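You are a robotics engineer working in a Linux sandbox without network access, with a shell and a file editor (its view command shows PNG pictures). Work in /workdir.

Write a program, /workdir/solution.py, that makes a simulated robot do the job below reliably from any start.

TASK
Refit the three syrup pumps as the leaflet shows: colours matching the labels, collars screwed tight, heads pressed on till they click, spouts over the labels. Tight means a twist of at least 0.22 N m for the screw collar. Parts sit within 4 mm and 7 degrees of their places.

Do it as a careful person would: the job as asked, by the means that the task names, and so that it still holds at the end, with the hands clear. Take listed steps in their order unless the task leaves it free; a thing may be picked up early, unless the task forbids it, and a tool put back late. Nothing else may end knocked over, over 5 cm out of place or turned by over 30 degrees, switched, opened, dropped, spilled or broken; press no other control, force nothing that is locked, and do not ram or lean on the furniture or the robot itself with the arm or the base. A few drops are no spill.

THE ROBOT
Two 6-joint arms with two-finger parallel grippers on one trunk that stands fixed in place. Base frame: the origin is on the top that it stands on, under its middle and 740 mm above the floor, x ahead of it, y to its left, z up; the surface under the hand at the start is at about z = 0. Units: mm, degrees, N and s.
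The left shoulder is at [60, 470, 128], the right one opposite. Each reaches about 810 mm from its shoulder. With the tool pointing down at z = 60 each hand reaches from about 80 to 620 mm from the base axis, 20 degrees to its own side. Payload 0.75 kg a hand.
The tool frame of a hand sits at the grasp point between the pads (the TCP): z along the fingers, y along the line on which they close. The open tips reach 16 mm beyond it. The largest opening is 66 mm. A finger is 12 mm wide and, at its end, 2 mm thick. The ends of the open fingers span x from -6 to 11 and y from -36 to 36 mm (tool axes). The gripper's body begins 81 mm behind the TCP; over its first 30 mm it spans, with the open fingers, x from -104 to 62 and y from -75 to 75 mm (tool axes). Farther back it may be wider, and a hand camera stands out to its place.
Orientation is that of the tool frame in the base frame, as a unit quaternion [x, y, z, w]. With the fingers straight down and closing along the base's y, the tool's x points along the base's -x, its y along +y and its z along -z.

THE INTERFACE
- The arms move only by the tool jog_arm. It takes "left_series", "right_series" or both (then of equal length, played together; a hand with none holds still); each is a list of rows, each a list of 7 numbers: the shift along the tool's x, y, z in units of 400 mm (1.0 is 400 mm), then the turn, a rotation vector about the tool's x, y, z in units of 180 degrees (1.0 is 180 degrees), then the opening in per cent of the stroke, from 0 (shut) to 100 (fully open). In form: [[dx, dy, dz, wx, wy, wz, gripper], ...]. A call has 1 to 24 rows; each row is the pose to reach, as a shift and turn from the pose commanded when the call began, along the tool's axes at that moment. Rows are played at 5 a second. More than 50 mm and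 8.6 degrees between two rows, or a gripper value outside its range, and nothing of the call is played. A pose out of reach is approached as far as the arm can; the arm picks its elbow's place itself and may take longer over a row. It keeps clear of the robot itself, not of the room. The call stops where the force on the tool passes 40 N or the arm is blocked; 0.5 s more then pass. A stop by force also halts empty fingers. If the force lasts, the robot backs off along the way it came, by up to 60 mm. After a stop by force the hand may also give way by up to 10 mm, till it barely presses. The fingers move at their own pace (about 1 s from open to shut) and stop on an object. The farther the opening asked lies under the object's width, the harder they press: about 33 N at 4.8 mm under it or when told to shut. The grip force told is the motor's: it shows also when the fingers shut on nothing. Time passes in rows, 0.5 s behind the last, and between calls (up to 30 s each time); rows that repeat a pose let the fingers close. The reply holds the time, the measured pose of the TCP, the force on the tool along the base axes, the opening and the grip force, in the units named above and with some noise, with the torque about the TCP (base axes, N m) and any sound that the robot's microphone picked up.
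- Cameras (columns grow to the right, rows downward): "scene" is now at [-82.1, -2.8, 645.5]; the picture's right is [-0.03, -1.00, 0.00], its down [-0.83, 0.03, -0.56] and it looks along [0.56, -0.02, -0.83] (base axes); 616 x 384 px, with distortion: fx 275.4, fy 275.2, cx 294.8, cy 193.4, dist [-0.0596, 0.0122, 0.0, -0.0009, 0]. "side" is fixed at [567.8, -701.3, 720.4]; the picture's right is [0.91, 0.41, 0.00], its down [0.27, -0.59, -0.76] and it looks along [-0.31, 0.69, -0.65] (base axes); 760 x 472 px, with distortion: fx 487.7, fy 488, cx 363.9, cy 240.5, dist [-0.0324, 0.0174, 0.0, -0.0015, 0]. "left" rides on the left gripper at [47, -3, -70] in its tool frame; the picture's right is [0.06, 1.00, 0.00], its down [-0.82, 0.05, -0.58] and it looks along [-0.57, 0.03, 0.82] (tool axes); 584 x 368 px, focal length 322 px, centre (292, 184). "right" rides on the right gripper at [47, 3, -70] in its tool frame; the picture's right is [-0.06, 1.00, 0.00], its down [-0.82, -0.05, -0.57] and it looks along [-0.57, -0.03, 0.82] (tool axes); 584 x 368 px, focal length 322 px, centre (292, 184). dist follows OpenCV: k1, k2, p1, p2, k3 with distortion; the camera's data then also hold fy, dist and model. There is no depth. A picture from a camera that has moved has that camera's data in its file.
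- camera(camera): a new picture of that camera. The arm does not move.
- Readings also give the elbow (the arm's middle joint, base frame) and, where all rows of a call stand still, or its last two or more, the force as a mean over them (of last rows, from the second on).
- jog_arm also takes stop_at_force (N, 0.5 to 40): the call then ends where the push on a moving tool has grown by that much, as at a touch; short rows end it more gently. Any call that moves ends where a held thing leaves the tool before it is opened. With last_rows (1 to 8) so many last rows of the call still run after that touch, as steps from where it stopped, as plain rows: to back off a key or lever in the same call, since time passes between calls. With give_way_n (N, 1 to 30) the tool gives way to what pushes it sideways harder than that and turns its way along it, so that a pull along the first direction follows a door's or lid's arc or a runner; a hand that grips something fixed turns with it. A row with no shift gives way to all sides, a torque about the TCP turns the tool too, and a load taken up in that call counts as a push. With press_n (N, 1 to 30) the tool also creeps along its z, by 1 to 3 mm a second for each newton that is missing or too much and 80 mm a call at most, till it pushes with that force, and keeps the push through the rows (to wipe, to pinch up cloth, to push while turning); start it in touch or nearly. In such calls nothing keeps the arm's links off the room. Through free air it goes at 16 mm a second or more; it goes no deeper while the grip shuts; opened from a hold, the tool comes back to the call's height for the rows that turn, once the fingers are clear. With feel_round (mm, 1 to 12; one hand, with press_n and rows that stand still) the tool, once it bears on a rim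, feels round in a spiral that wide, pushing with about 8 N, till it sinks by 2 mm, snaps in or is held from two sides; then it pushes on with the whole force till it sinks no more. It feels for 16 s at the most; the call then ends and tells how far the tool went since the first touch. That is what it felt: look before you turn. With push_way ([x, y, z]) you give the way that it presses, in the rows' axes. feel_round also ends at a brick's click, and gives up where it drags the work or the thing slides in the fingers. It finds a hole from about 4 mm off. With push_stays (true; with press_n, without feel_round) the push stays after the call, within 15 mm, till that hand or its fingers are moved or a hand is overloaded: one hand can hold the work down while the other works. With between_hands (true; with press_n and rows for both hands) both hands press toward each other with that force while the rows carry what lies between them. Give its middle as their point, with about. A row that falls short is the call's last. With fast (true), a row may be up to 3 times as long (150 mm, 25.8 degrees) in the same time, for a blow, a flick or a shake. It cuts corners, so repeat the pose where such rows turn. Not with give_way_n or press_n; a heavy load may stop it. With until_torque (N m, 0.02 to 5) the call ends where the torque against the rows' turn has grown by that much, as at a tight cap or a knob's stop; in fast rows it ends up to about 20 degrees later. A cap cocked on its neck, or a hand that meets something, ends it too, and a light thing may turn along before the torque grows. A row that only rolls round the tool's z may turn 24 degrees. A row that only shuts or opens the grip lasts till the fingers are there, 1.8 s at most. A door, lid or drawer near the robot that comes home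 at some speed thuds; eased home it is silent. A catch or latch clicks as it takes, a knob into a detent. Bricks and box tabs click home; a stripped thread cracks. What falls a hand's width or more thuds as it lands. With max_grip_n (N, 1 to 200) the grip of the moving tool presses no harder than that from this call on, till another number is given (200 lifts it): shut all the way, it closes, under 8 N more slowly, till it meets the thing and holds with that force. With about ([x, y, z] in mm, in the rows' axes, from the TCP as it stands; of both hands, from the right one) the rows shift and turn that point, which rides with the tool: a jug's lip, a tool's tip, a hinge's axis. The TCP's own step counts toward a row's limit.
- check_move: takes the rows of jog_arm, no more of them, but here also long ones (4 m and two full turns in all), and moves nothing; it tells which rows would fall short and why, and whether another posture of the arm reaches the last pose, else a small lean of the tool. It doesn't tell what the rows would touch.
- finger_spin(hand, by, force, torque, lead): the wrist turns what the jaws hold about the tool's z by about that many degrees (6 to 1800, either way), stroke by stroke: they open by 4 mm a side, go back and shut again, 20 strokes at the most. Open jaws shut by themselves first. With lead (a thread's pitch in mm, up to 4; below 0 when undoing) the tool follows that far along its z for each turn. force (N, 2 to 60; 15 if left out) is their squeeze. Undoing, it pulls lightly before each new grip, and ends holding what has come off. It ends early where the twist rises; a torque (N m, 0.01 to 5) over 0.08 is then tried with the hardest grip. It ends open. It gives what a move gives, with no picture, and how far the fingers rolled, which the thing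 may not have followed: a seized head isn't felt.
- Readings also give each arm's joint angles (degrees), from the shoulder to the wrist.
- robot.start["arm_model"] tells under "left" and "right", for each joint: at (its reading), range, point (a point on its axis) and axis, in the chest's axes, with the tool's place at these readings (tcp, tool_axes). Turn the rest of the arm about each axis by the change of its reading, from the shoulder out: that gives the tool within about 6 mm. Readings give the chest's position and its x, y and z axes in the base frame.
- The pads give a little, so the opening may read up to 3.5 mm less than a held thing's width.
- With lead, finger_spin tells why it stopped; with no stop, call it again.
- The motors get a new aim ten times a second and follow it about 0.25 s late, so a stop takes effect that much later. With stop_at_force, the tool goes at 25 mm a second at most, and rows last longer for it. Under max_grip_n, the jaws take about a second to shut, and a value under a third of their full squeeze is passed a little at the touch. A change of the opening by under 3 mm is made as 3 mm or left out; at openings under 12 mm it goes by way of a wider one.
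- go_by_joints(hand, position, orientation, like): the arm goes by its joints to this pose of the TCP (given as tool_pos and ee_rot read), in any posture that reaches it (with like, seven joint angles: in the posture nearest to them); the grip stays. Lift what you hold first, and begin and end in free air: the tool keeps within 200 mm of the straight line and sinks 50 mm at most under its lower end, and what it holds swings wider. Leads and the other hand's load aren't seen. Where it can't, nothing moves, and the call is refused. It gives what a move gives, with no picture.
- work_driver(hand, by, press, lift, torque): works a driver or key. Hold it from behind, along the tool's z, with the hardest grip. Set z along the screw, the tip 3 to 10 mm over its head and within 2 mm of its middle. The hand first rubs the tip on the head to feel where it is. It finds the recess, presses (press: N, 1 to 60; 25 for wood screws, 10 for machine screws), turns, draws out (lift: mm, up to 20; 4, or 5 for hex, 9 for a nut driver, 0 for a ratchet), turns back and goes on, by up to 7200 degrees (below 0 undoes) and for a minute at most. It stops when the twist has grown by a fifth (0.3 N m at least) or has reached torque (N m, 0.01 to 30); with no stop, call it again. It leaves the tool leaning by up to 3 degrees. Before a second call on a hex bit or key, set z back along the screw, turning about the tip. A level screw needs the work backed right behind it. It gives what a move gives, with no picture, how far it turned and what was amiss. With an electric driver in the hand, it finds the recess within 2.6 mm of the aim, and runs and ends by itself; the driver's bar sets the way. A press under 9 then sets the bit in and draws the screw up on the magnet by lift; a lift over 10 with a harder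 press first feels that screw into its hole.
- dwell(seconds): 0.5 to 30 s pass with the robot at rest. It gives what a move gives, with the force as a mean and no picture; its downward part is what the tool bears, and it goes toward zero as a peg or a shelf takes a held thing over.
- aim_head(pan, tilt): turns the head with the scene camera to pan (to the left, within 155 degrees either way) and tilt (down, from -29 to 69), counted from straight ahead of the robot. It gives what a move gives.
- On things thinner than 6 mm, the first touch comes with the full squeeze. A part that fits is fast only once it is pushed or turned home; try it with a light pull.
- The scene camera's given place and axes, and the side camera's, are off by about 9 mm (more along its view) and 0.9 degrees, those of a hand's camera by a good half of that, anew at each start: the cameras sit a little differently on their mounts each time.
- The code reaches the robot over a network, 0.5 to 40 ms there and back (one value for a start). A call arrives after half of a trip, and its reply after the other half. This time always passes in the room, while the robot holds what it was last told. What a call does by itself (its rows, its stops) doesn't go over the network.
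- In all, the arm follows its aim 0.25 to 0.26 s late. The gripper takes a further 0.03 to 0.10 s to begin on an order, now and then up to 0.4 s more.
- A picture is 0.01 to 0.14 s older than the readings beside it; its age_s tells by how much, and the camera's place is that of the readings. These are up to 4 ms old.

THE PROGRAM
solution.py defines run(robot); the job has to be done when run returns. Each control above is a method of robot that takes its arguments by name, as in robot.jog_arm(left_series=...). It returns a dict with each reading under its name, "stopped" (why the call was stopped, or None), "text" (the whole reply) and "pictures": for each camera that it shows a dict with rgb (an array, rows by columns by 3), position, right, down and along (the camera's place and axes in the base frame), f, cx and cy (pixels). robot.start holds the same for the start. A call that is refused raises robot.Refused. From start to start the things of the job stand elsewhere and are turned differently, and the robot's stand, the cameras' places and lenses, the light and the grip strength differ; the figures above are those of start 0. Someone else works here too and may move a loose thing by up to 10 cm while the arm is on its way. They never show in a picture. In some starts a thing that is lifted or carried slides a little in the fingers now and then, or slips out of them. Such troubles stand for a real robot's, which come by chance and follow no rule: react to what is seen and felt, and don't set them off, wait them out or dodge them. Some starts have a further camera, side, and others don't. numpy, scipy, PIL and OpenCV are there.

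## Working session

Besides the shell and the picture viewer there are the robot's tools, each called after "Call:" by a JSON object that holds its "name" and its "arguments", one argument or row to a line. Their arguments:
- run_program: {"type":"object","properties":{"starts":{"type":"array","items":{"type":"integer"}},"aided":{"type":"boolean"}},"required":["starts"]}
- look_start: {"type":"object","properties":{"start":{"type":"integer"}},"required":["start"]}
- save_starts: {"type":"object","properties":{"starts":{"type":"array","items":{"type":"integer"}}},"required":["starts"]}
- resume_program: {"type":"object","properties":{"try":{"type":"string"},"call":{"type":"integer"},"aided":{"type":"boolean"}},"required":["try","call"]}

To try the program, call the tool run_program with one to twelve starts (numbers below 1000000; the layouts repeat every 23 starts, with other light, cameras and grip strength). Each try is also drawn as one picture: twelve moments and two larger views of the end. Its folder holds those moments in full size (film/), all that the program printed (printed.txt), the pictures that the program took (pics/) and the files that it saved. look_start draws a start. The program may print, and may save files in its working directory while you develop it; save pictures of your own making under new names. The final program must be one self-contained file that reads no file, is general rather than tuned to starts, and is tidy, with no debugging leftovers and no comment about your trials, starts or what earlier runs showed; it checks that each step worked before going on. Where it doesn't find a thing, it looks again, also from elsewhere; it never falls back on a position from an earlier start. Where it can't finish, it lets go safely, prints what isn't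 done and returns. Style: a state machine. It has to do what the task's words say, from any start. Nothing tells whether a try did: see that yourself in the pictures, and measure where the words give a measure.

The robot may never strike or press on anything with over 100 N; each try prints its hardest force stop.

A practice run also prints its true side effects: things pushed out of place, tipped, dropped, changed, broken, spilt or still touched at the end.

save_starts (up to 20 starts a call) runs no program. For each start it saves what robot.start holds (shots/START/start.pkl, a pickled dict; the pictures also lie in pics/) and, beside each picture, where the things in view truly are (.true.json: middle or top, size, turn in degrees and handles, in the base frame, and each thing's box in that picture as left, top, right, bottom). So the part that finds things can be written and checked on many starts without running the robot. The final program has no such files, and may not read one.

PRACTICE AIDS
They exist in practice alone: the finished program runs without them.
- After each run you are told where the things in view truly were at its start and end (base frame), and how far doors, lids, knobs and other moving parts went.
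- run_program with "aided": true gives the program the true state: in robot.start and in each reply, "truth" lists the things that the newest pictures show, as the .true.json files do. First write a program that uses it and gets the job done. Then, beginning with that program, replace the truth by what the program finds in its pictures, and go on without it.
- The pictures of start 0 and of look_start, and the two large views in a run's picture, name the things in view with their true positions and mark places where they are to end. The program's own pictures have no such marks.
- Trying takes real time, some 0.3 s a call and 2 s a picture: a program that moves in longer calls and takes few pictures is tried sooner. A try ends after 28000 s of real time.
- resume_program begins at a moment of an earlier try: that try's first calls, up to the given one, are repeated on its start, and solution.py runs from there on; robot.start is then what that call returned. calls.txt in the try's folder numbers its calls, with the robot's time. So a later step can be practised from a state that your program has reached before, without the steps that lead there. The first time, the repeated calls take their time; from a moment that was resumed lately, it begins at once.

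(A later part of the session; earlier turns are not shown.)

```bash
cd /workdir && cat src/50_machine.py
```

```text
# ---------------------------------------------------------------- the job

JOBS = [(kind[colour] if isinstance(kind, dict) else kind, colour)
        for kind in (BARREL, SPRING, PLUNGERS, COLLAR, HEADS) for colour in COLOURS]
SETBACKS = 10       # as many are put up with for one part
NUDGES = 1.6 * np.array([(0, 0), (0, 0), (-1, 0), (1, 0), (0, 1), (0, -1), (-2, 0), (2, 0)])
TIGHT = 0.36        # as read: the twist that is asked for, the wrist's friction, and a margin
THREAD_PITCH = 3.0
WRIST_RANGE = 163.0


class Refit:
    """The state machine. Each state does and checks one thing, and returns the next state."""

    def __init__(self, robot):
        self.robot = robot
        self.cell = Cell(robot)
        self.stock = Stock(self.cell)
        self.jobs = list(JOBS)
        self.ready = False
        self.arm = self.cell.arms[0]
        self.thing = self.grasp = self.taking = self.spot = self.spin = self.seen = None
        self.begin_job()

    def begin_job(self):
        self.setbacks = self.refusals = self.tries = 0
        self.aside = np.zeros(3)
        self.on_pump = self.fast = False
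        self.stock.mirages = []
        for arm in self.cell.arms:
            arm.shunned = []

    def run(self, state):
        while state:
            try:
                enter(self, state)
                state = state()
            except (Setback, self.robot.Refused) as setback:
                print(f"{state.__name__}: {setback}")
                self.setbacks += 1
                state = self.recover if self.setbacks < SETBACKS else self.give_up

    @property
    def kind(self):
        return self.jobs[0][0]

    @property
    def colour(self):
        return self.jobs[0][1]

    def berth(self):
        kind = self.kind
        pose = Pose(self.aside) * self.cell.seat(self.colour, kind.release)
        return Berth(pose, kind.entry - kind.release, (self.colour,))

    # States

    def prepare(self):
        self.cell.find_station()
        for arm in self.cell.arms:
            self.arm = arm
            self.cell.calibrate(arm)
        self.cell.anchor()
        self.ready = True
        return self.choose

    def choose(self):
        """Pick a part and a grasp for the next job."""
        if not self.jobs:
            return self.finish
        if not self.stock.of(self.kind):
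            return self.search
        cost, self.grasp, self.spot, self.thing = plan(self.cell, self.stock.of(self.kind), self.berth())
        if cost == np.inf:
            self.stock.drop(self.thing)
            raise Setback(f"no grasp for the {self.kind.name}")
        self.arm = self.grasp.arm
        note("plan", self.kind.name, self.colour, self.thing.pose.at, cost, self.arm.side, self.grasp.grip.frame.at,
             self.grasp.tool.axes[:, 2], self.spot and self.spot.pose.at)
        return self.approach

    def search(self):
        """Look until a part of the job's kind is found, whether it stands or has fallen."""
        stock, kind = self.stock, self.kind
        around = stock.fallen.get(kind, self.thing.pose.at if self.thing else self.cell.station.at)
        for view in stock.views(kind, around):
            stock.take_in(view)
            if stock.of(kind) or view.arm and any(stock.inspect(kind, place) for place in stock.hints(view, kind)[:2]):
                return self.choose
        self.setbacks += SETBACKS // 2
        raise Setback(f"no {kind.name} is to be seen")

    def approach(self):
        """Go near the part, see where exactly it is, and bring the open fingers round it."""
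        arm, thing, stock = self.arm, self.thing, self.stock
        arm.opening = self.grasp.opening
        self.cell.go(arm, backed(thing.pose * self.grasp.tool, APPROACH))
        view = arm.look()
        if thing.holder and not stock.track_holder(view, thing.holder):
            stock.empty(thing.holder)
            raise Setback(f"the {thing.holder.name} has been moved")
        pose = thing.sighted(view)
        if not pose:
            stock.drop(thing)
            stock.mirages.append(thing.middle())
            raise Setback(f"the {self.kind.name} isn't where it was")
        turn, thing.pose = norm(thing.pose.twist_to(pose)[3:]), pose
        stock.add(thing)
        if turn > rad(25) or pick_cost(self.cell, self.grasp, thing) == np.inf:
            raise Setback(f"the {self.kind.name} needs another grasp")
        self.close_in(self.grasp, thing, view)
        return self.pick

    def pick(self):
        """Grip the part and lift it clear."""
        arm, thing = self.arm, self.thing
        self.stock.drop(thing)
        self.take_hold(self.grasp, thing)
        tool = arm.pose()
        if thing.holder is STAND and self.setbacks < 4:
            arm.glide(raised(tool, 45), 6)
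            view = arm.look()
            view.hide(view.tool(arm.load))
            if not self.stock.track_holder(view, STAND, 4):
                arm.probe(tool, 10)
                arm.let_go()
                self.stock.add(thing)
                raise Setback("the stand has come up with the barrel")
        arm.glide(raised(tool, thing.lift), 8)
        self.need_hold()
        return self.onward()

    def present(self):
        """Hold the part out to the other hand."""
        arm = self.arm
        _, self.taking, pose = plan_meeting(self.cell, self.grasp, placings(self.cell, self.kind, self.berth()))
        if not pose:
            self.refusals += 2
            raise Setback(f"the {self.kind.name} can't be handed over in this grasp")
        note("meeting", pose.at, self.taking.tool.axes[:, 2], hands_gap(self.grasp, self.taking))
        self.cell.go(arm, pose * self.grasp.tool)
        self.need_hold()
        self.see_held(arm.look())
        if hands_gap(self.grasp, self.taking) < 1:
            raise Setback(f"the {self.kind.name} has slid in the fingers")
        return self.take_over

    def take_over(self):
        """Grip the part with the other hand, and let go with the first."""
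        giver, taker = self.arm, self.taking.arm
        thing = Thing(self.kind, giver.pose() * giver.held, astray=True)
        taker.opening = self.taking.opening
        self.cell.go(taker, backed(thing.pose * self.taking.tool, APPROACH), alone=False)
        view = self.look(taker)
        thing.pose = thing.sighted(view, view.pose.axes.T[:2]) or thing.pose
        try:
            self.close_in(self.taking, thing, view)
            self.take_hold(self.taking, thing)
            self.arm, self.grasp = taker, self.taking
        finally:
            idle = self.cell.other(self.arm)
            idle.let_go()
            idle.glide(backed(idle.pose(), APPROACH), 6)
        return self.carry

    def set_down(self):
        """Put the part down on the table, to be picked up afresh."""
        arm, spot = self.arm, self.spot
        pose = spun(spot.pose, self.easiest_spin(spot))
        self.cell.go(arm, raised(pose * self.grasp.tool, 25))
        self.need_hold()
        self.see_held(arm.look())
        arm.land(raised(pose * self.grasp.tool, 10))
        arm.probe(raised(pose * self.grasp.tool, -2), 10)
        arm.let_go()
        self.stock.add(Thing(self.kind, pose, astray=spot.astray))
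        arm.glide(backed(arm.pose(), APPROACH))
        return self.choose

    def carry(self):
        """Bring the part beside its pump, and see from there how the station stands."""
        arm = self.arm
        self.spin = self.easiest_spin(self.berth())
        self.cell.go(arm, self.lookout())
        self.need_hold()
        view = arm.look()
        self.see_held(view)
        self.need_station(view)
        self.see_mouth(view)
        return self.insert

    def insert(self):
        """Lower the part into its berth; where it catches, lift it and try a little aside."""
        arm, lead_in = self.arm, self.berth().lead_in
        self.cell.go(arm, raised(self.letting_go(), lead_in + HOVER))
        for attempt, nudge in enumerate(NUDGES):
            self.need_hold()
            view = arm.look()
            if not self.see_held(view) and attempt:
                self.refusals += 2
                raise Setback(f"the {self.kind.name} has been pushed askew in the fingers")
            self.see_mouth(view)
            tool = self.letting_go()
            tool.at += unit(tool.axes[:, :2].T * [1, 1, 0]).T @ nudge
            arm.land(raised(tool, lead_in + 4), arm.held.at)
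            note("mouth", (arm.pose() * arm.held).at - self.berth().pose.at - lead_in * UP, self.aside)
            if self.press_on(tool) if self.kind.shape.spout else self.lower(tool, lead_in):
                return self.release
            arm.glide(raised(tool, lead_in + HOVER), 6)
        self.refusals += 1
        raise Setback(f"the {self.kind.name} doesn't go in")

    def release(self):
        arm, self.on_pump = self.arm, True
        arm.let_go()
        arm.glide(backed(arm.pose(), APPROACH))
        return self.check

    def check(self):
        """Look at the pump: is the part on it, and how does it sit?"""
        kind, arm, views = self.kind, self.arm, []
        top = self.cell.seat(self.colour, kind.seat)(kind.shape.skin[-8:])
        self.seen = arm.outlook().showing(arm.pose().inverse()(top)).mean() > 0.7 and self.on_the_pump(arm.look())
        for distance in (130, 160, 130):
            view = not self.seen and self.cell.look_at(top, distance, 35, views, (-10, -5) if kind is SPRING else (0, 20))
            if view:
                self.arm, self.seen = view.arm, self.on_the_pump(view)
                views.append(view)
        if not self.seen:
            self.stock.fallen.setdefault(kind, top[0])
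            self.on_pump = self.fast = False
            raise Setback(f"the {kind.name} isn't on the {self.colour} pump")
        seat = self.cell.seat(self.colour, kind.seat)
        note("sits", seat.twist_to(self.seen) * [1, 1, 1, 57.3, 57.3, 57.3])
        if kind is COLLAR and not self.fast:
            return self.screw
        if kind.shape.spout and (not self.fast or norm(self.seen.at - seat.at) > 3.5 or self.seen.axes[2, 2] < np.cos(rad(7))):
            return self.press_top
        if kind.shape.spout and abs(seat.twist_to(self.seen)[5]) > rad(4):
            return self.turn_spout
        self.cell.fitted[self.colour].append(kind)
        self.cell.set_station(self.cell.station)
        self.jobs.pop(0)
        self.begin_job()
        return self.choose

    def screw(self):
        """Run the collar down, stroke by stroke, and tighten it."""
        cell, opening = self.cell, 58.0
        _, arm = best_of(cell.arms, lambda arm: summed(
            cell.unease(arm, self.on_axis(arm, height, roll), opening, (self.colour,))
            for height in (120, 200) for roll in range(-150, 151, 60)))
        if not arm:
            raise Setback("neither arm stands upright over the collar")
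        self.arm, arm.opening = arm, opening
        cell.go(arm, self.on_axis(arm, 200, -WRIST_RANGE))
        self.need_station(arm.look())
        turned_by = 0.0
        while turned_by < 2000:
            arm.glide(self.on_axis(arm, 124, -WRIST_RANGE)) if turned_by == 0 else None
            arm.land(self.on_axis(arm, 120, -WRIST_RANGE), PAD * UP, 1.2)
            if not arm.close_on(COLLAR.other_grips[0].width):
                raise Setback("the fingers don't hold the collar")
            note("stroke", turned_by, arm.gap, arm.pose()(PAD * UP) - cell.seat(self.colour, 0).at, arm.force)
            start = arm.rolled()
            while arm.rolled() < WRIST_RANGE - 12 and not self.fast:
                before, by = arm.rolled(), min(WRIST_RANGE - arm.rolled(), 170)
                arm.roll(by, by / 360 * THREAD_PITCH, until_torque=0.12)
                note("turned", arm.rolled(), arm.force, arm.twist, arm.stopped)
                self.fast = bool(arm.stopped) and self.tighten()
                if arm.rolled() < before + 3:
                    break
            turned_by += max(arm.rolled() - start, 100)
            arm.grip(opening if self.fast else 52)
            if self.fast:
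                arm.glide(raised(arm.pose(), 80))
                return self.check
            arm.roll(-WRIST_RANGE - arm.rolled(), step=23)
        raise Setback("the collar doesn't get tight")

    def turn_spout(self):
        """Grip the head on its pump, and turn its spout toward the label."""
        seat = self.cell.seat(self.colour, self.kind.seat)
        off = bearing(seat.axes.T @ self.seen.axes[:, 0])
        thing = Thing(self.kind, Pose(self.seen.at, seat.axes @ rot_z(off)))
        berth = Berth(spun(thing.pose, -np.clip(off, -rad(45), rad(45))), 0, (self.colour,))
        _, grasp = plan_move(self.cell, thing, placings(self.cell, self.kind, berth))
        self.tries += 1
        if not grasp or self.tries > SETBACKS:
            raise Setback("the spout can't be turned over the label")
        self.arm = arm = grasp.arm
        arm.opening = grasp.opening
        self.cell.go(arm, backed(thing.pose * grasp.tool, APPROACH))
        arm.land(thing.pose * grasp.tool)
        if not arm.close_on(grasp.grip.width):
            raise Setback("the fingers don't hold the head")
        arm.glide(berth.pose * thing.pose.inverse() * arm.pose(), 2)
        arm.let_go()
        arm.glide(backed(arm.pose(), APPROACH))
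        return self.check

    def press_top(self):
        """Press the head on with the shut fingertips."""
        tip, top = PAD + 5 * UP, self.seen(self.kind.shape.height * UP)
        _, choice = best_of([(arm, Pose(top - axes @ tip, axes)) for arm in self.cell.arms
                             for axes in (tool_down(yaw) for yaw in TURNS)], lambda choice: summed(
            self.cell.unease(choice[0], raised(choice[1], height), 0, (self.colour,)) for height in (0, APPROACH)))
        if not choice:
            raise Setback("neither arm stands upright over the head")
        self.arm, tool = choice
        arm = self.arm
        arm.opening = 0.0
        self.cell.go(arm, raised(tool, 25))
        arm.land(raised(tool, 6), tip)
        arm.probe(raised(tool, -5), 6)
        clicked = any(arm.press(tip, force) for force in (18, 25, 32))
        self.fast |= clicked
        arm.opening = self.kind.grip.width + SPREAD
        arm.glide(raised(tool, 30))
        if not clicked:
            raise Setback("the head doesn't click")
        return self.check

    def recover(self):
        """Get clear, and go on from what is true now."""
        arm = self.arm
        arm.grip(arm.opening)
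        if arm.held and arm.holds():
            self.cell.withdraw(arm)
            if self.refusals >= 2:
                self.spot, self.refusals = self.way_out(), 0
            return self.onward()
        if arm.held:
            self.stock.fallen[self.kind] = arm.pose().at
            self.on_pump = norm((arm.pose().at - self.cell.seat(self.colour, 0).at)[:2]) < 60
        arm.let_go()
        self.cell.withdraw(arm)
        return self.check if self.on_pump else self.choose if self.ready else self.prepare

    def give_up(self):
        """Set down what is in the hand, and stop."""
        arm = self.arm
        try:
            if arm.held and arm.holds():
                self.cell.withdraw(arm)
                self.spot = self.way_out()
                self.set_down()
        except (Setback, self.robot.Refused) as setback:
            print(f"give_up: {setback}")
        return self.finish

    def finish(self):
        for arm in (self.arm, self.cell.other(self.arm)):
            try:
                arm.let_go()
                self.cell.withdraw(arm)
                self.cell.park(arm)
            except (Setback, self.robot.Refused) as setback:
                print(f"finish: {setback}")
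        print("Not done: " + ", ".join(f"{kind.name} ({colour} pump)" for kind, colour in self.jobs)
              if self.jobs else "All three pumps are refitted.")

    # What the states share

    def onward(self):
        """The state that goes on with a held part."""
        return self.set_down if self.spot else self.carry if self.grasp.grip is self.kind.grip else self.present

    def way_out(self):
        """A spot on which the held part can be set down."""
        _, spot = open_spot(self.cell, self.grasp, Thing(self.kind, self.arm.pose() * self.arm.held, astray=True))
        if not spot:
            raise Setback(f"there is no room to set the {self.kind.name} down")
        return spot

    def easiest_spin(self, berth):
        """How far to spin the held part in a berth for the arm to reach there most easily."""
        _, spin = best_of([0.0] if self.kind.shape.spout or berth.astray else TURNS, lambda spin: place_cost(
            self.cell, self.grasp, berth, spun(berth.pose, spin) * self.grasp.tool))
        if spin is None:
            self.refusals += 2
            raise Setback(f"the {self.kind.name} can't be brought to its place in this grasp")
        return spin

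    def look(self, arm):
        """A hand's view, past the other hand's fingers."""
        view, other = arm.look(), self.cell.other(arm)
        hide_fingers(view, other.pose(), other.gap)
        return view

    def close_in(self, grasp, thing, view):
        """Look at a part once more from nearer by, and bring the open fingers round it."""
        arm = grasp.arm
        arm.glide(backed(thing.pose * grasp.tool, 15))
        nearer = self.look(arm)
        fit = thing.fit([nearer], thing.pose)
        note("second", fit.quality, thing.pose.twist_to(fit.pose) * [1, 1, 1, 57.3, 57.3, 57.3])
        if fit.quality < 0.25:
            raise Setback(f"the {self.kind.name} has moved")
        thing.pose = thing.fit([view, nearer], fit.pose, (3, 2)).pose
        arm.land(backed(thing.pose * grasp.tool, 6 * thing.astray), tolerance=1.6)
        if thing.astray:
            arm.probe(thing.pose * grasp.tool, 8)

    def take_hold(self, grasp, thing):
        """Shut the fingers on a part, which centres it between them."""
        arm = grasp.arm
        if not arm.close_on(grasp.grip.width):
            raise Setback(f"the fingers haven't caught the {self.kind.name}")
        note("gripped", arm.gap, arm.force)
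        self.refusals = 0
        held = arm.pose().inverse() * thing.pose
        self.hold(grasp, Pose([0, -held(grasp.grip.frame.at)[1], 0]) * held)

    def hold(self, grasp, pose):
        grasp.arm.hold(self.kind, pose)
        grasp.tool = pose.inverse()

    def need_hold(self):
        if not self.arm.holds():
            raise Setback(f"the {self.kind.name} isn't between the fingers")

    def need_station(self, view):
        if not self.cell.track_station(view):
            self.cell.find_station()
            raise Setback("the station has been moved")

    def letting_go(self):
        """The tool pose at which the held part is in its berth."""
        return spun(self.berth().pose, self.spin) * self.grasp.tool

    def lookout(self):
        """A tool pose beside the berth, from which the camera sees the pump's disc past the held part."""
        arm, outlook = self.arm, self.arm.outlook()
        hover = raised(self.letting_go(), self.berth().lead_in + HOVER + 5)
        disc = self.cell.seat(self.colour, STATION_TOP)(circle_edge(0 * UP, DISC_RADIUS + 4, 24)[:, 0])
        side = unit(hover.axes[:, 1] * [1, 1, 0])
        ways = np.array([np.cross(side, UP), side, UP])
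        shifts = np.array(list(itertools.product((-90, -60, -30, 0, 30, 60, 90), (-60, -40, 40, 60), (0, 25, 50)))) @ ways
        _, tool = best_of([Pose(hover.at + shift, hover.axes) for shift in shifts], lambda tool: (
            10 * (1 - outlook.showing(tool.inverse()(disc)).mean()) + norm(tool.at - hover.at) / 50
            + 0.3 * self.cell.unease(arm, tool, arm.gap, least=12, loaded=True)))
        return tool or hover

    def lower(self, tool, lead_in):
        """Feel the way past the entry, and then on to the berth; tells whether the part got there."""
        arm = self.arm
        stages = [(lead_in - 7, 4.2)] * int(lead_in > 10 and self.kind is not COLLAR) + [(-2, np.clip(0.6 * lead_in, 5.5, 16))]
        for height, slack in stages:
            arm.probe(raised(tool, height), 10)
            self.need_hold()
            note("in", height, (arm.pose() * arm.held).at - self.berth().pose.at, arm.force, arm.stopped and "STOP")
            if (arm.pose() * arm.held).at[2] > self.berth().pose.at[2] + height + slack:
                return False
        return True

    def press_on(self, tool):
        """Set the head on its plunger and press; tells whether it clicked."""
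        arm = self.arm
        arm.probe(raised(tool, -4), 10)
        note("in", (arm.pose() * arm.held).at - self.berth().pose.at, arm.force, arm.stopped and "STOP")
        if norm((arm.pose() * arm.held).at[:2] - (tool * arm.held).at[:2]) > 2.7:
            return False
        for force in (15, 20):
            self.need_hold()
            self.fast = arm.press(PAD, force)
            note("pressed", force, self.fast, (arm.pose() * arm.held).at - self.berth().pose.at, arm.gap)
            if self.fast:
                arm.press(PAD, 10)
                break
        return self.fast

    def see_held(self, view):
        """Correct the held part's pose, should it have slid in the fingers, and hide it; tells whether it was made out."""
        arm = self.arm
        score, fit = in_hand(view, self.kind, self.grasp.grip, view.tool * arm.held)
        twist = (view.tool * arm.held).twist_to(fit.pose)
        note("held", score, fit.quality, twist[:3] @ view.tool.axes, deg(twist[3:] @ view.tool.axes))
        if score > 0.3:
            self.hold(self.grasp, view.tool.inverse() * fit.pose)
        view.hide(view.tool(arm.load))
        return score > 0.3

    def see_mouth(self, view):
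        """Find how far aside of its place that stands which the part has to go into or onto."""
        guide = {BARREL: NECK, HEADS[self.colour]: PLUNGERS[self.colour]}.get(self.kind, BARREL)
        seat = self.cell.seat(self.colour, guide.seat)
        score, pose = scan(view, guide.seated, [seat], grid(3, 0.5), by_grain)
        fit = Fit([view], guide.seated, pose, freedom((1, 1, 0.3), 0), (3, 2, 2))
        note("guide", score, fit.count, fit.quality, fit.pose.at - seat.at)
        if score > 0.4 and fit.count > 35:
            self.aside = (fit.pose.at - seat.at) * [1, 1, 0]

    def on_the_pump(self, view):
        """The pose of the job's part on its pump, or None if the view doesn't show it there."""
        self.cell.track_station(view)
        kind, seat = self.kind, self.cell.seat(self.colour, self.kind.seat)
        if kind.shape.spout:
            return head_on_plunger(view, kind, seat)
        shifts = np.array(list(itertools.product((-1, 0, 1), (-1, 0, 1), np.arange(-3, 20, 0.7))))
        mouth, barrel = scan(view, BARREL_TOP, [self.cell.seat(self.colour, BARREL.seat)], shifts[shifts[:, 2] < 6], by_grain)
        slant = deg(np.arccos(unit(view.pose.at - barrel(BARREL.shape.height * UP))[2]))
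        note("mouth seen", mouth, slant)
        if kind is BARREL:
            return barrel if slant > 15 and mouth > 0.5 else None
        if kind is SPRING:
            note("coils", coil_in_barrel(view, barrel))
            return seat if slant < 27 and coil_in_barrel(view, barrel) > 0.48 else None
        score, pose = scan(view, kind.seated, [seat], shifts, by_grain)
        note("on pump", score)
        return pose if score > (max(mouth, 0.25) if kind is COLLAR else 0.42) else None

    def on_axis(self, arm, height, roll):
        """The tool upright on the pump's axis, with its pads at a height and its wrist rolled by some degrees."""
        tool = Pose(self.cell.seat(self.colour, height + PAD[2]).at, tool_down(0))
        q = arm.kin.inverse(arm.calibration.base.inverse() * tool)
        return tool if q is None else spun(tool, rad(roll) - (q - arm.calibration.offsets)[5] * arm.kin.signs[5])

    def tighten(self):
        """Creep on from a rise of the twist; tells whether it has come to be tight."""
        arm, firm = self.arm, 0
        for step in range(16):
            if arm.rolled() > WRIST_RANGE + 6:
                break
            arm.roll(0.2 if firm else 0.8 if arm.twist > 0.2 else 1.5)
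            note("creep", arm.rolled(), arm.twist)
            firm = firm + 1 if arm.twist > TIGHT else 0
            if firm == 2:
                return True
            if step >= 4 and arm.twist < 0.12:
                break
        return False


def run(robot):
    refit = Refit(robot)
    refit.run(refit.prepare)
```

```bash
cd /workdir && cat src/10_kin.py src/12_vision.py
```

```text
import copy
import itertools

import cv2
import numpy as np
from scipy.optimize import least_squares
from scipy.spatial.distance import cdist
from scipy.spatial.transform import Rotation

rad, deg, norm = np.radians, np.degrees, np.linalg.norm
UP = np.array([0.0, 0.0, 1.0])


# ---------------------------------------------------------------- geometry and kinematics

def rot_z(a):
    c, s = np.cos(a), np.sin(a)
    return np.array([[c, -s, 0], [s, c, 0], [0, 0, 1]])


def rot_y(a):
    c, s = np.cos(a), np.sin(a)
    return np.array([[c, 0, s], [0, 1, 0], [-s, 0, c]])


def rot_of(vector):
    return cv2.Rodrigues(np.array(vector, float))[0]


def vec_of(matrix):
    return Rotation.from_matrix(matrix).as_rotvec()


def unit(v):
    return v / np.maximum(norm(v, axis=-1, keepdims=True), 1e-9)


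def wrap(angle):
    return (angle + np.pi) % (2 * np.pi) - np.pi


def bearing(way):
    return np.arctan2(way[1], way[0])


def first(pair):
    return pair[0]


def tool_down(yaw, tilt=0.0):
    """Tool axes with the camera facing along yaw and the fingers leaning that way by tilt."""
    return rot_z(yaw) @ rot_y(np.pi - tilt)


class Pose:
    """A place and axes."""

    def __init__(self, at=(0, 0, 0), axes=np.eye(3)):
        self.at, self.axes = np.array(at, float), axes

    def __mul__(self, other):
        return Pose(self(other.at), self.axes @ other.axes)

    def __call__(self, points):
        return self.at + np.asarray(points) @ self.axes.T

    def inverse(self):
        return Pose(-self.axes.T @ self.at, self.axes.T)

    def moved(self, twist):
        """Shifted and turned about its own origin, along the outer axes."""
        return Pose(self.at + twist[:3], rot_of(twist[3:]) @ self.axes)

    def twist_to(self, other):
        return np.r_[other.at - self.at, vec_of(other.axes @ self.axes.T)]


def raised(pose, height):
    return Pose(pose.at + height * UP, pose.axes)


def backed(tool, length):
    return tool * Pose([0, 0, -length])


def spun(pose, angle):
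    return pose * Pose(axes=rot_z(angle))


UPPER_ARM = np.array([59.55, 0.0, 300.0])
FOREARM = 300.0
HAND = 199.8
JOINTS = [0, 1, 3, 4, 5, 6]


class Kinematics:
    """Closed-form model of one arm, with the wrist bent the usual way."""

    def __init__(self, start, side):
        model = start["arm_model"][side]
        self.shoulder = np.array(model["point"][1]) + np.round(start["chest position"])
        mirror = np.sign(model["axis"][0][2])
        self.signs = np.array([mirror, 1, 1, mirror, 1, mirror])
        self.limits = rad(np.array(model["range"])[JOINTS])
        self.limits[2, 0] = np.arctan2(UPPER_ARM[0], UPPER_ARM[2])
        self.limits[4, 0] = rad(12)
        self.limits[5] = rad([-172, 172])

    def frames(self, q):
        """TCP, tool axes, and a point on each joint's axis with that axis."""
        q = q * self.signs
        r1 = rot_z(q[0])
        r2 = r1 @ rot_y(q[1])
        r3 = r2 @ rot_y(q[2])
        r4 = r3 @ rot_z(q[3])
        tool = r4 @ rot_y(q[4]) @ rot_z(q[5])
        elbow = self.shoulder + r2 @ UPPER_ARM
        wrist = elbow + r3[:, 2] * FOREARM
        points = np.array([self.shoulder, self.shoulder, elbow, wrist, wrist, wrist])
        axes = np.array([UP, r1[:, 1], r1[:, 1], r3[:, 2], r4[:, 1], tool[:, 2]])
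        return wrist + tool[:, 2] * HAND, tool, points, axes * self.signs[:, None]

    def forward(self, q):
        return Pose(*self.frames(q)[:2])

    def jacobian(self, q, point=np.zeros(3)):
        tcp, tool, points, axes = self.frames(q)
        return np.vstack([np.cross(axes, tcp + tool @ point - points).T, axes.T])

    def inverse(self, tool):
        wrist = tool.at - tool.axes[:, 2] * HAND - self.shoulder
        upper, crook = norm(UPPER_ARM), np.arctan2(UPPER_ARM[0], UPPER_ARM[2])
        cosine = (wrist @ wrist - upper ** 2 - FOREARM ** 2) / (2 * upper * FOREARM)
        if abs(cosine) > 1:
            return None
        bend = np.arccos(cosine)
        swing = bearing(wrist)
        lift = (np.arctan2(norm(wrist[:2]), wrist[2]) - crook
                - np.arctan2(FOREARM * np.sin(bend), upper + FOREARM * cosine))
        m = (rot_z(swing) @ rot_y(lift + bend + crook)).T @ tool.axes
        return self.signs * [swing, lift, bend + crook, np.arctan2(m[1, 2], m[0, 2]),
                             np.arccos(np.clip(m[2, 2], -1, 1)), np.arctan2(m[2, 1], -m[2, 0])]

    def margin(self, q):
        return min((q - self.limits[:, 0]).min(), (self.limits[:, 1] - q).min())


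# ---------------------------------------------------------------- pictures, and fitting shapes to them

def camera_pose(picture):
    axes = np.array([picture["right"], picture["down"], picture["along"]]).T
    return Pose(picture["position"], Rotation.from_matrix(axes).as_matrix())


def ramp(value, low, high):
    return np.clip((value - low) / (high - low), 0, 1)


def blurred(image, width):
    return cv2.GaussianBlur(image, (0, 0), width)


# hue, its tolerance and the least saturation, once the table has been made grey
HUES = {"orange": (23, 15, 0.62), "pink": (-18, 19, 0.28), "green": (130, 28, 0.30), "blue": (215, 28, 0.24)}
DISC = cv2.getStructuringElement(cv2.MORPH_ELLIPSE, (5, 5))


class View:
    """A picture, balanced on the table's colour, with the pose of its camera."""

    def __init__(self, picture):
        self.pose, self.arm = camera_pose(picture), None
        self.focal = np.array([picture["f"], picture.get("fy", picture["f"])])
        self.centre = np.array([picture["cx"], picture["cy"]]) - 0.5
        rgb = np.ascontiguousarray(picture["rgb"])
        if picture.get("dist") is not None:
            lens = np.vstack([np.c_[np.diag(self.focal), self.centre], [0, 0, 1]])
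            rgb = cv2.undistort(rgb, lens, np.array(picture["dist"], float))
        self.develop(rgb)

    def develop(self, rgb):
        self.rgb = rgb
        image = blurred(rgb.astype(np.float32), 0.7)
        some = image[::4, ::4].reshape(-1, 3) + 1
        level = some.mean(1)
        pale = (np.ptp(some, axis=1) < 0.4 * level) & (level > np.median(level)) & (some.max(1) < 245)
        pale = some[pale] if pale.sum() > 50 else some
        image /= np.median(pale / pale.mean(1, keepdims=True), 0) * np.median(pale.mean(1))
        self.shade = np.sqrt(image + 0.03)
        self.light = image.mean(2)
        red, green, blue = np.moveaxis(image, 2, 0) / (self.light + 0.08)
        self.chroma = (2 * red - green - blue) / 6 ** 0.5 + 1j * (green - blue) / 2 ** 0.5
        self.clear = np.ones_like(self.light)
        self.tones = {}

    def tone(self, name):
        """How much each pixel looks like the named material, from 0 to 1."""
        if name not in self.tones:
            if name == "dark":
                self.tones[name] = ramp(np.log(self.light + 0.02), np.log(0.75), np.log(0.15))
            elif name == "wire":
                ridges = blurred(abs(cv2.Laplacian(blurred(self.shade.mean(2), 0.7), -1)), 1.2)
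                self.tones[name] = cv2.dilate(cv2.erode(ramp(ridges / (self.noise(ridges) + 5e-4), 1.7, 3.2),
                                                        DISC, iterations=2), DISC)
            elif name == "not blue":
                self.tones[name] = 1 - self.tone("blue")
            else:
                hue, tolerance, least = HUES[name]
                off = abs(np.angle(self.chroma * np.exp(-1j * rad(hue)), deg=True))
                self.tones[name] = (ramp(off, tolerance + 4, tolerance - 4)
                                    * ramp(abs(self.chroma), 0.6 * least, 1.15 * least))
            self.tones[name] = self.tones[name].astype(np.float32)
        return self.tones[name]

    def noise(self, values):
        """For each pixel, the median of these values over the pixels that are about as light."""
        bands = np.searchsorted(np.quantile(self.light, (0.1, 0.3, 0.5, 0.7)), self.light)
        medians = np.array([np.median(values[bands == k]) if (bands == k).any() else 0 for k in range(5)])
        return blurred(medians[bands], 3)

    def grain(self, blur):
        """Each pixel's gradient with its angle doubled, of a length near 1 where it stands out of the noise."""
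        if blur not in self.tones:
            right, down = (cv2.Sobel(self.shade, -1, *way) for way in ((1, 0), (0, 1)))
            squares = np.dstack([np.sum(square, 2) for square in (right ** 2 - down ** 2, 2 * right * down, right ** 2 + down ** 2)])
            floor = (5 * self.noise(squares[..., 2]) + 1e-3) / (1 + blur) ** 2
            squares = blurred(squares, blur) if blur else squares
            self.tones[blur] = (squares[..., :2] / (squares[..., 2] + floor)[..., None]).astype(np.float32)
        return self.tones[blur]

    def project(self, points):
        local = (points - self.pose.at) @ self.pose.axes
        return local[..., :2] / np.maximum(local[..., 2:], 1) * self.focal + self.centre

    def hide(self, points):
        """Leave out of account what lies behind the convex body with these corners."""
        points = points[(points - self.pose.at) @ self.pose.axes[:, 2] > 5]
        if len(points) > 2:
            cv2.fillConvexPoly(self.clear, cv2.convexHull(np.round(self.project(points)).astype(np.int32)), 0)

    def hide_balls(self, balls):
        depths = (balls[:, :3] - self.pose.at) @ self.pose.axes[:, 2]
        for ball, depth in zip(balls, depths):
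            if depth > 2 * ball[3]:
                centre = np.round(self.project(ball[:3])).astype(int).tolist()
                cv2.circle(self.clear, centre, int(ball[3] * self.focal[0] / depth), 0, -1)

    def showing(self, points):
        """Which of these points are in the picture and not hidden."""
        return sample(self.clear, self.project(points)[:, None])[:, 0] > 0.5

    def fork(self):
        """A copy in which more can be hidden."""
        view = copy.copy(self)
        view.clear = self.clear.copy()
        return view


def sample(image, pixels):
    """The image's values at a table of pixels; zero outside."""
    pixels = np.clip(pixels, -5, 5000).astype(np.float32)
    return np.concatenate([cv2.remap(image, pixels[k:k + 30000], None, cv2.INTER_LINEAR)
                           for k in range(0, len(pixels), 30000)])


def circle_edge(centre, radius, count):
    """Edges are arrays of (point, tangent, outward direction)."""
    angles = np.arange(count) * 2 * np.pi / count
    out = np.c_[np.cos(angles), np.sin(angles), 0 * angles]
    return np.stack([centre + radius * out, np.cross(UP, out), out], 1)


def line_edge(a, b, outward, count):
    a, b = np.array(a, float), np.array(b, float)
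    points = a + (b - a) * (np.arange(count)[:, None] + 1) / (count + 1)
    return np.stack(np.broadcast_arrays(points, unit(b - a), outward), 1)


def match_edges(view, pose, edges, tone, reach):
    """For each edge point in view: the point, its pixel as found, the normal there, and whether it was found."""
    points = pose(edges[:, 0])
    at = view.project(points)
    seen = sample(view.clear, at[:, None])[:, 0] > 0.99 if len(at) else np.zeros(0, bool)
    edges, points, at = edges[seen], points[seen], at[seen]
    if not len(at):
        return edges[:, 0], at, at, np.zeros(0, bool)
    along, out = (view.project(points + 0.1 * edges[:, k] @ pose.axes.T) - at for k in (1, 2))
    across = unit(along)[:, ::-1] * [1, -1]
    across *= np.where(np.sum(across * out, 1) < 0, -1, 1)[:, None]
    steps = np.arange(-reach - 2, reach + 2.1, 0.5)
    strip = at[:, None] + across[:, None] * steps[:, None]
    shade = sample(view.shade, strip)
    slope = norm(shade[:, 4:-2] - shade[:, 2:-4], axis=2)
    before, middle, after = slope[:, :-2], slope[:, 1:-1], slope[:, 2:]
    clear = sample(view.clear, strip)
    worth = middle * (middle >= after) * (middle > before) * (np.minimum(clear[:, :-8], clear[:, 8:]) > 0.99)
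    worth *= middle > 0.025
    if tone:
        values = sample(view.tone(tone), strip)
        contrast = values[:, :-8] - values[:, 8:]
        worth = np.sqrt(worth) * contrast * (contrast > 0.15)
    offsets = steps[4:-4]
    rows, best = np.arange(len(at)), np.argmax(worth * np.exp(-(offsets / reach) ** 2), 1)
    a, b, c = before[rows, best], middle[rows, best], after[rows, best]
    shift = offsets[best] + 0.5 * np.clip(0.5 * (a - c) / np.minimum(a - 2 * b + c, -1e-9), -1, 1)
    return edges[:, 0], at + across * shift[:, None], across, worth[rows, best] > 0


def freedom(shift, turn, axes=np.eye(3), pivot=np.zeros(3)):
    """How far a pose may be off, as a matrix of twists: spreads along and about the given axes (mm, degrees).
    It turns about the pivot, which is given from its origin."""
    spread = np.kron(np.eye(2), axes) * np.r_[np.ones(3) * shift, rad(np.ones(3) * turn)]
    spread[:3, 3:] = np.cross(pivot, spread[3:, 3:].T).T
    return spread


class Fit:
    """The pose at which a shape's edges lie on those of the views; quality is the share that do."""

    def __init__(self, views, shape, guess, spread, reaches=(8, 5, 3, 2, 2)):
        x = np.zeros(6)
        for reach in reaches:
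            pose = guess.moved(spread @ x)
            matches = [(view, *match_edges(view, pose, edges, tone, reach))
                       for view in views for edges, tone in shape(pose.inverse()(view.pose.at))
                       if tone or reach < 6]
            for _ in range(4):
                miss, jac = self.misses(matches, guess.moved(spread @ x))
                jac = jac @ spread
                weighted = jac.T / (1 + (miss / max(reach / 4, 0.6)) ** 2)
                firmness = weighted @ jac + np.eye(6)
                x -= np.linalg.solve(firmness, weighted @ miss + x)
        self.pose = guess.moved(spread @ x)
        self.covariance = spread @ np.linalg.inv(firmness) @ spread.T
        self.count = int(np.sum(abs(self.misses(matches, self.pose)[0]) < 1))
        self.quality = self.count / max(sum(len(match[1]) for match in matches), 1)

    @staticmethod
    def misses(matches, pose):
        misses, jacs = [np.zeros(0)], [np.zeros((0, 6))]
        for view, points, pixels, across, found in matches:
            points, across = pose(points[found]), across[found]
            local = (points - view.pose.at) @ view.pose.axes
            pull = across * view.focal / local[:, 2:]
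            pull = np.c_[pull, -np.sum(pull * local[:, :2], 1) / local[:, 2]] @ view.pose.axes.T
            misses.append(np.sum((view.project(points) - pixels[found]) * across, 1))
            jacs.append(np.c_[pull, np.cross(points - pose.at, pull)])
        return np.concatenate(misses), np.vstack(jacs)


NO_SHIFT = np.zeros((1, 3))


def grid(span, step, axes=np.eye(3)[:2]):
    """Shifts along these axes, as far as span either way."""
    return np.array(list(itertools.product(np.arange(-span, span + 0.1, step), repeat=len(axes)))) @ axes


def turned(pose, span, step):
    return [spun(pose, angle) for angle in rad(np.arange(-span, span + 0.1, step))]


def by_tone(view, shape, pose, shifts, margin=None):
    """For each shift: how much more of its tone the shape has a margin inside its outline than outside."""
    margin = max(margin or 0.8 * norm(shifts[1] - shifts[0]), 1.5 * norm(pose.at - view.pose.at) / view.focal[0])
    score, seen, count = np.zeros(len(shifts)), np.zeros(len(shifts)), 0
    for edges, tone in shape(pose.inverse()(view.pose.at)):
        if tone and len(edges):
            edges = edges[::1 + len(edges) // 60]
            inner, outer = (view.project(pose(edges[:, 0] + way * edges[:, 2]) + shifts[:, None])
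                            for way in (-margin, margin))
            clear = sample(view.clear, inner) * sample(view.clear, outer)
            score += np.sum((sample(view.tone(tone), inner) - sample(view.tone(tone), outer)) * clear, 1)
            seen += clear.sum(1)
            count += len(edges)
    return score / np.maximum(seen, 0.7 * count + 1e-6)


def by_grain(view, shape, pose, shifts, slack=0.0):
    """For each shift: how well the picture's edges run along those of the shape, give or take a slack in mm."""
    edges = np.vstack([edges for edges, _ in shape(pose.inverse()(view.pose.at))])
    edges = edges[::1 + len(edges) // 80] if slack else edges
    points = pose(edges[:, 0])
    right, down = unit(view.project(points + 0.1 * edges[:, 1] @ pose.axes.T) - view.project(points)).T
    pixels = view.project(points + shifts[:, None])
    clear = sample(view.clear, pixels)
    grain = view.grain(round(2 * slack * view.focal[0] / norm(pose.at - view.pose.at)) / 2)
    along = np.sum(sample(grain, pixels) * np.c_[down ** 2 - right ** 2, -2 * right * down], 2)
    return np.sum(along * clear, 1) / np.maximum(clear.sum(1), (0.7 if slack else 0.5) * len(edges))


def scan(view, shape, guesses, shifts, cue=by_tone, tolls=0.0):
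    """The best score and pose of a shape among the guesses, shifted; 1 is perfect. Tolls tip the choice."""
    scores = np.array([cue(view, shape, pose, shifts) for pose in guesses])
    guess, shift = np.unravel_index(np.argmax(scores - tolls), scores.shape)
    return scores[guess, shift], Pose(guesses[guess].at + shifts[shift], guesses[guess].axes)


WORK_AREA = np.stack(np.meshgrid(np.arange(-90.0, 600, 3), np.arange(-570.0, 571, 3), 0.0), -1)[:, :, 0]


def peaks(view, tone, height, radius, count):
    """The likeliest places on the table of patches with this tone and radius, at this height."""
    image = sample(view.tone(tone) * view.clear, view.project(WORK_AREA + height * UP))
    response = blurred(image, radius / 6) - blurred(image, radius / 2)
    tops = (response > 0.12) & (response == cv2.dilate(response, np.ones((int(radius / 3) * 2 + 1,) * 2)))
    return WORK_AREA[tops][np.argsort(-response[tops])[:count]]
```

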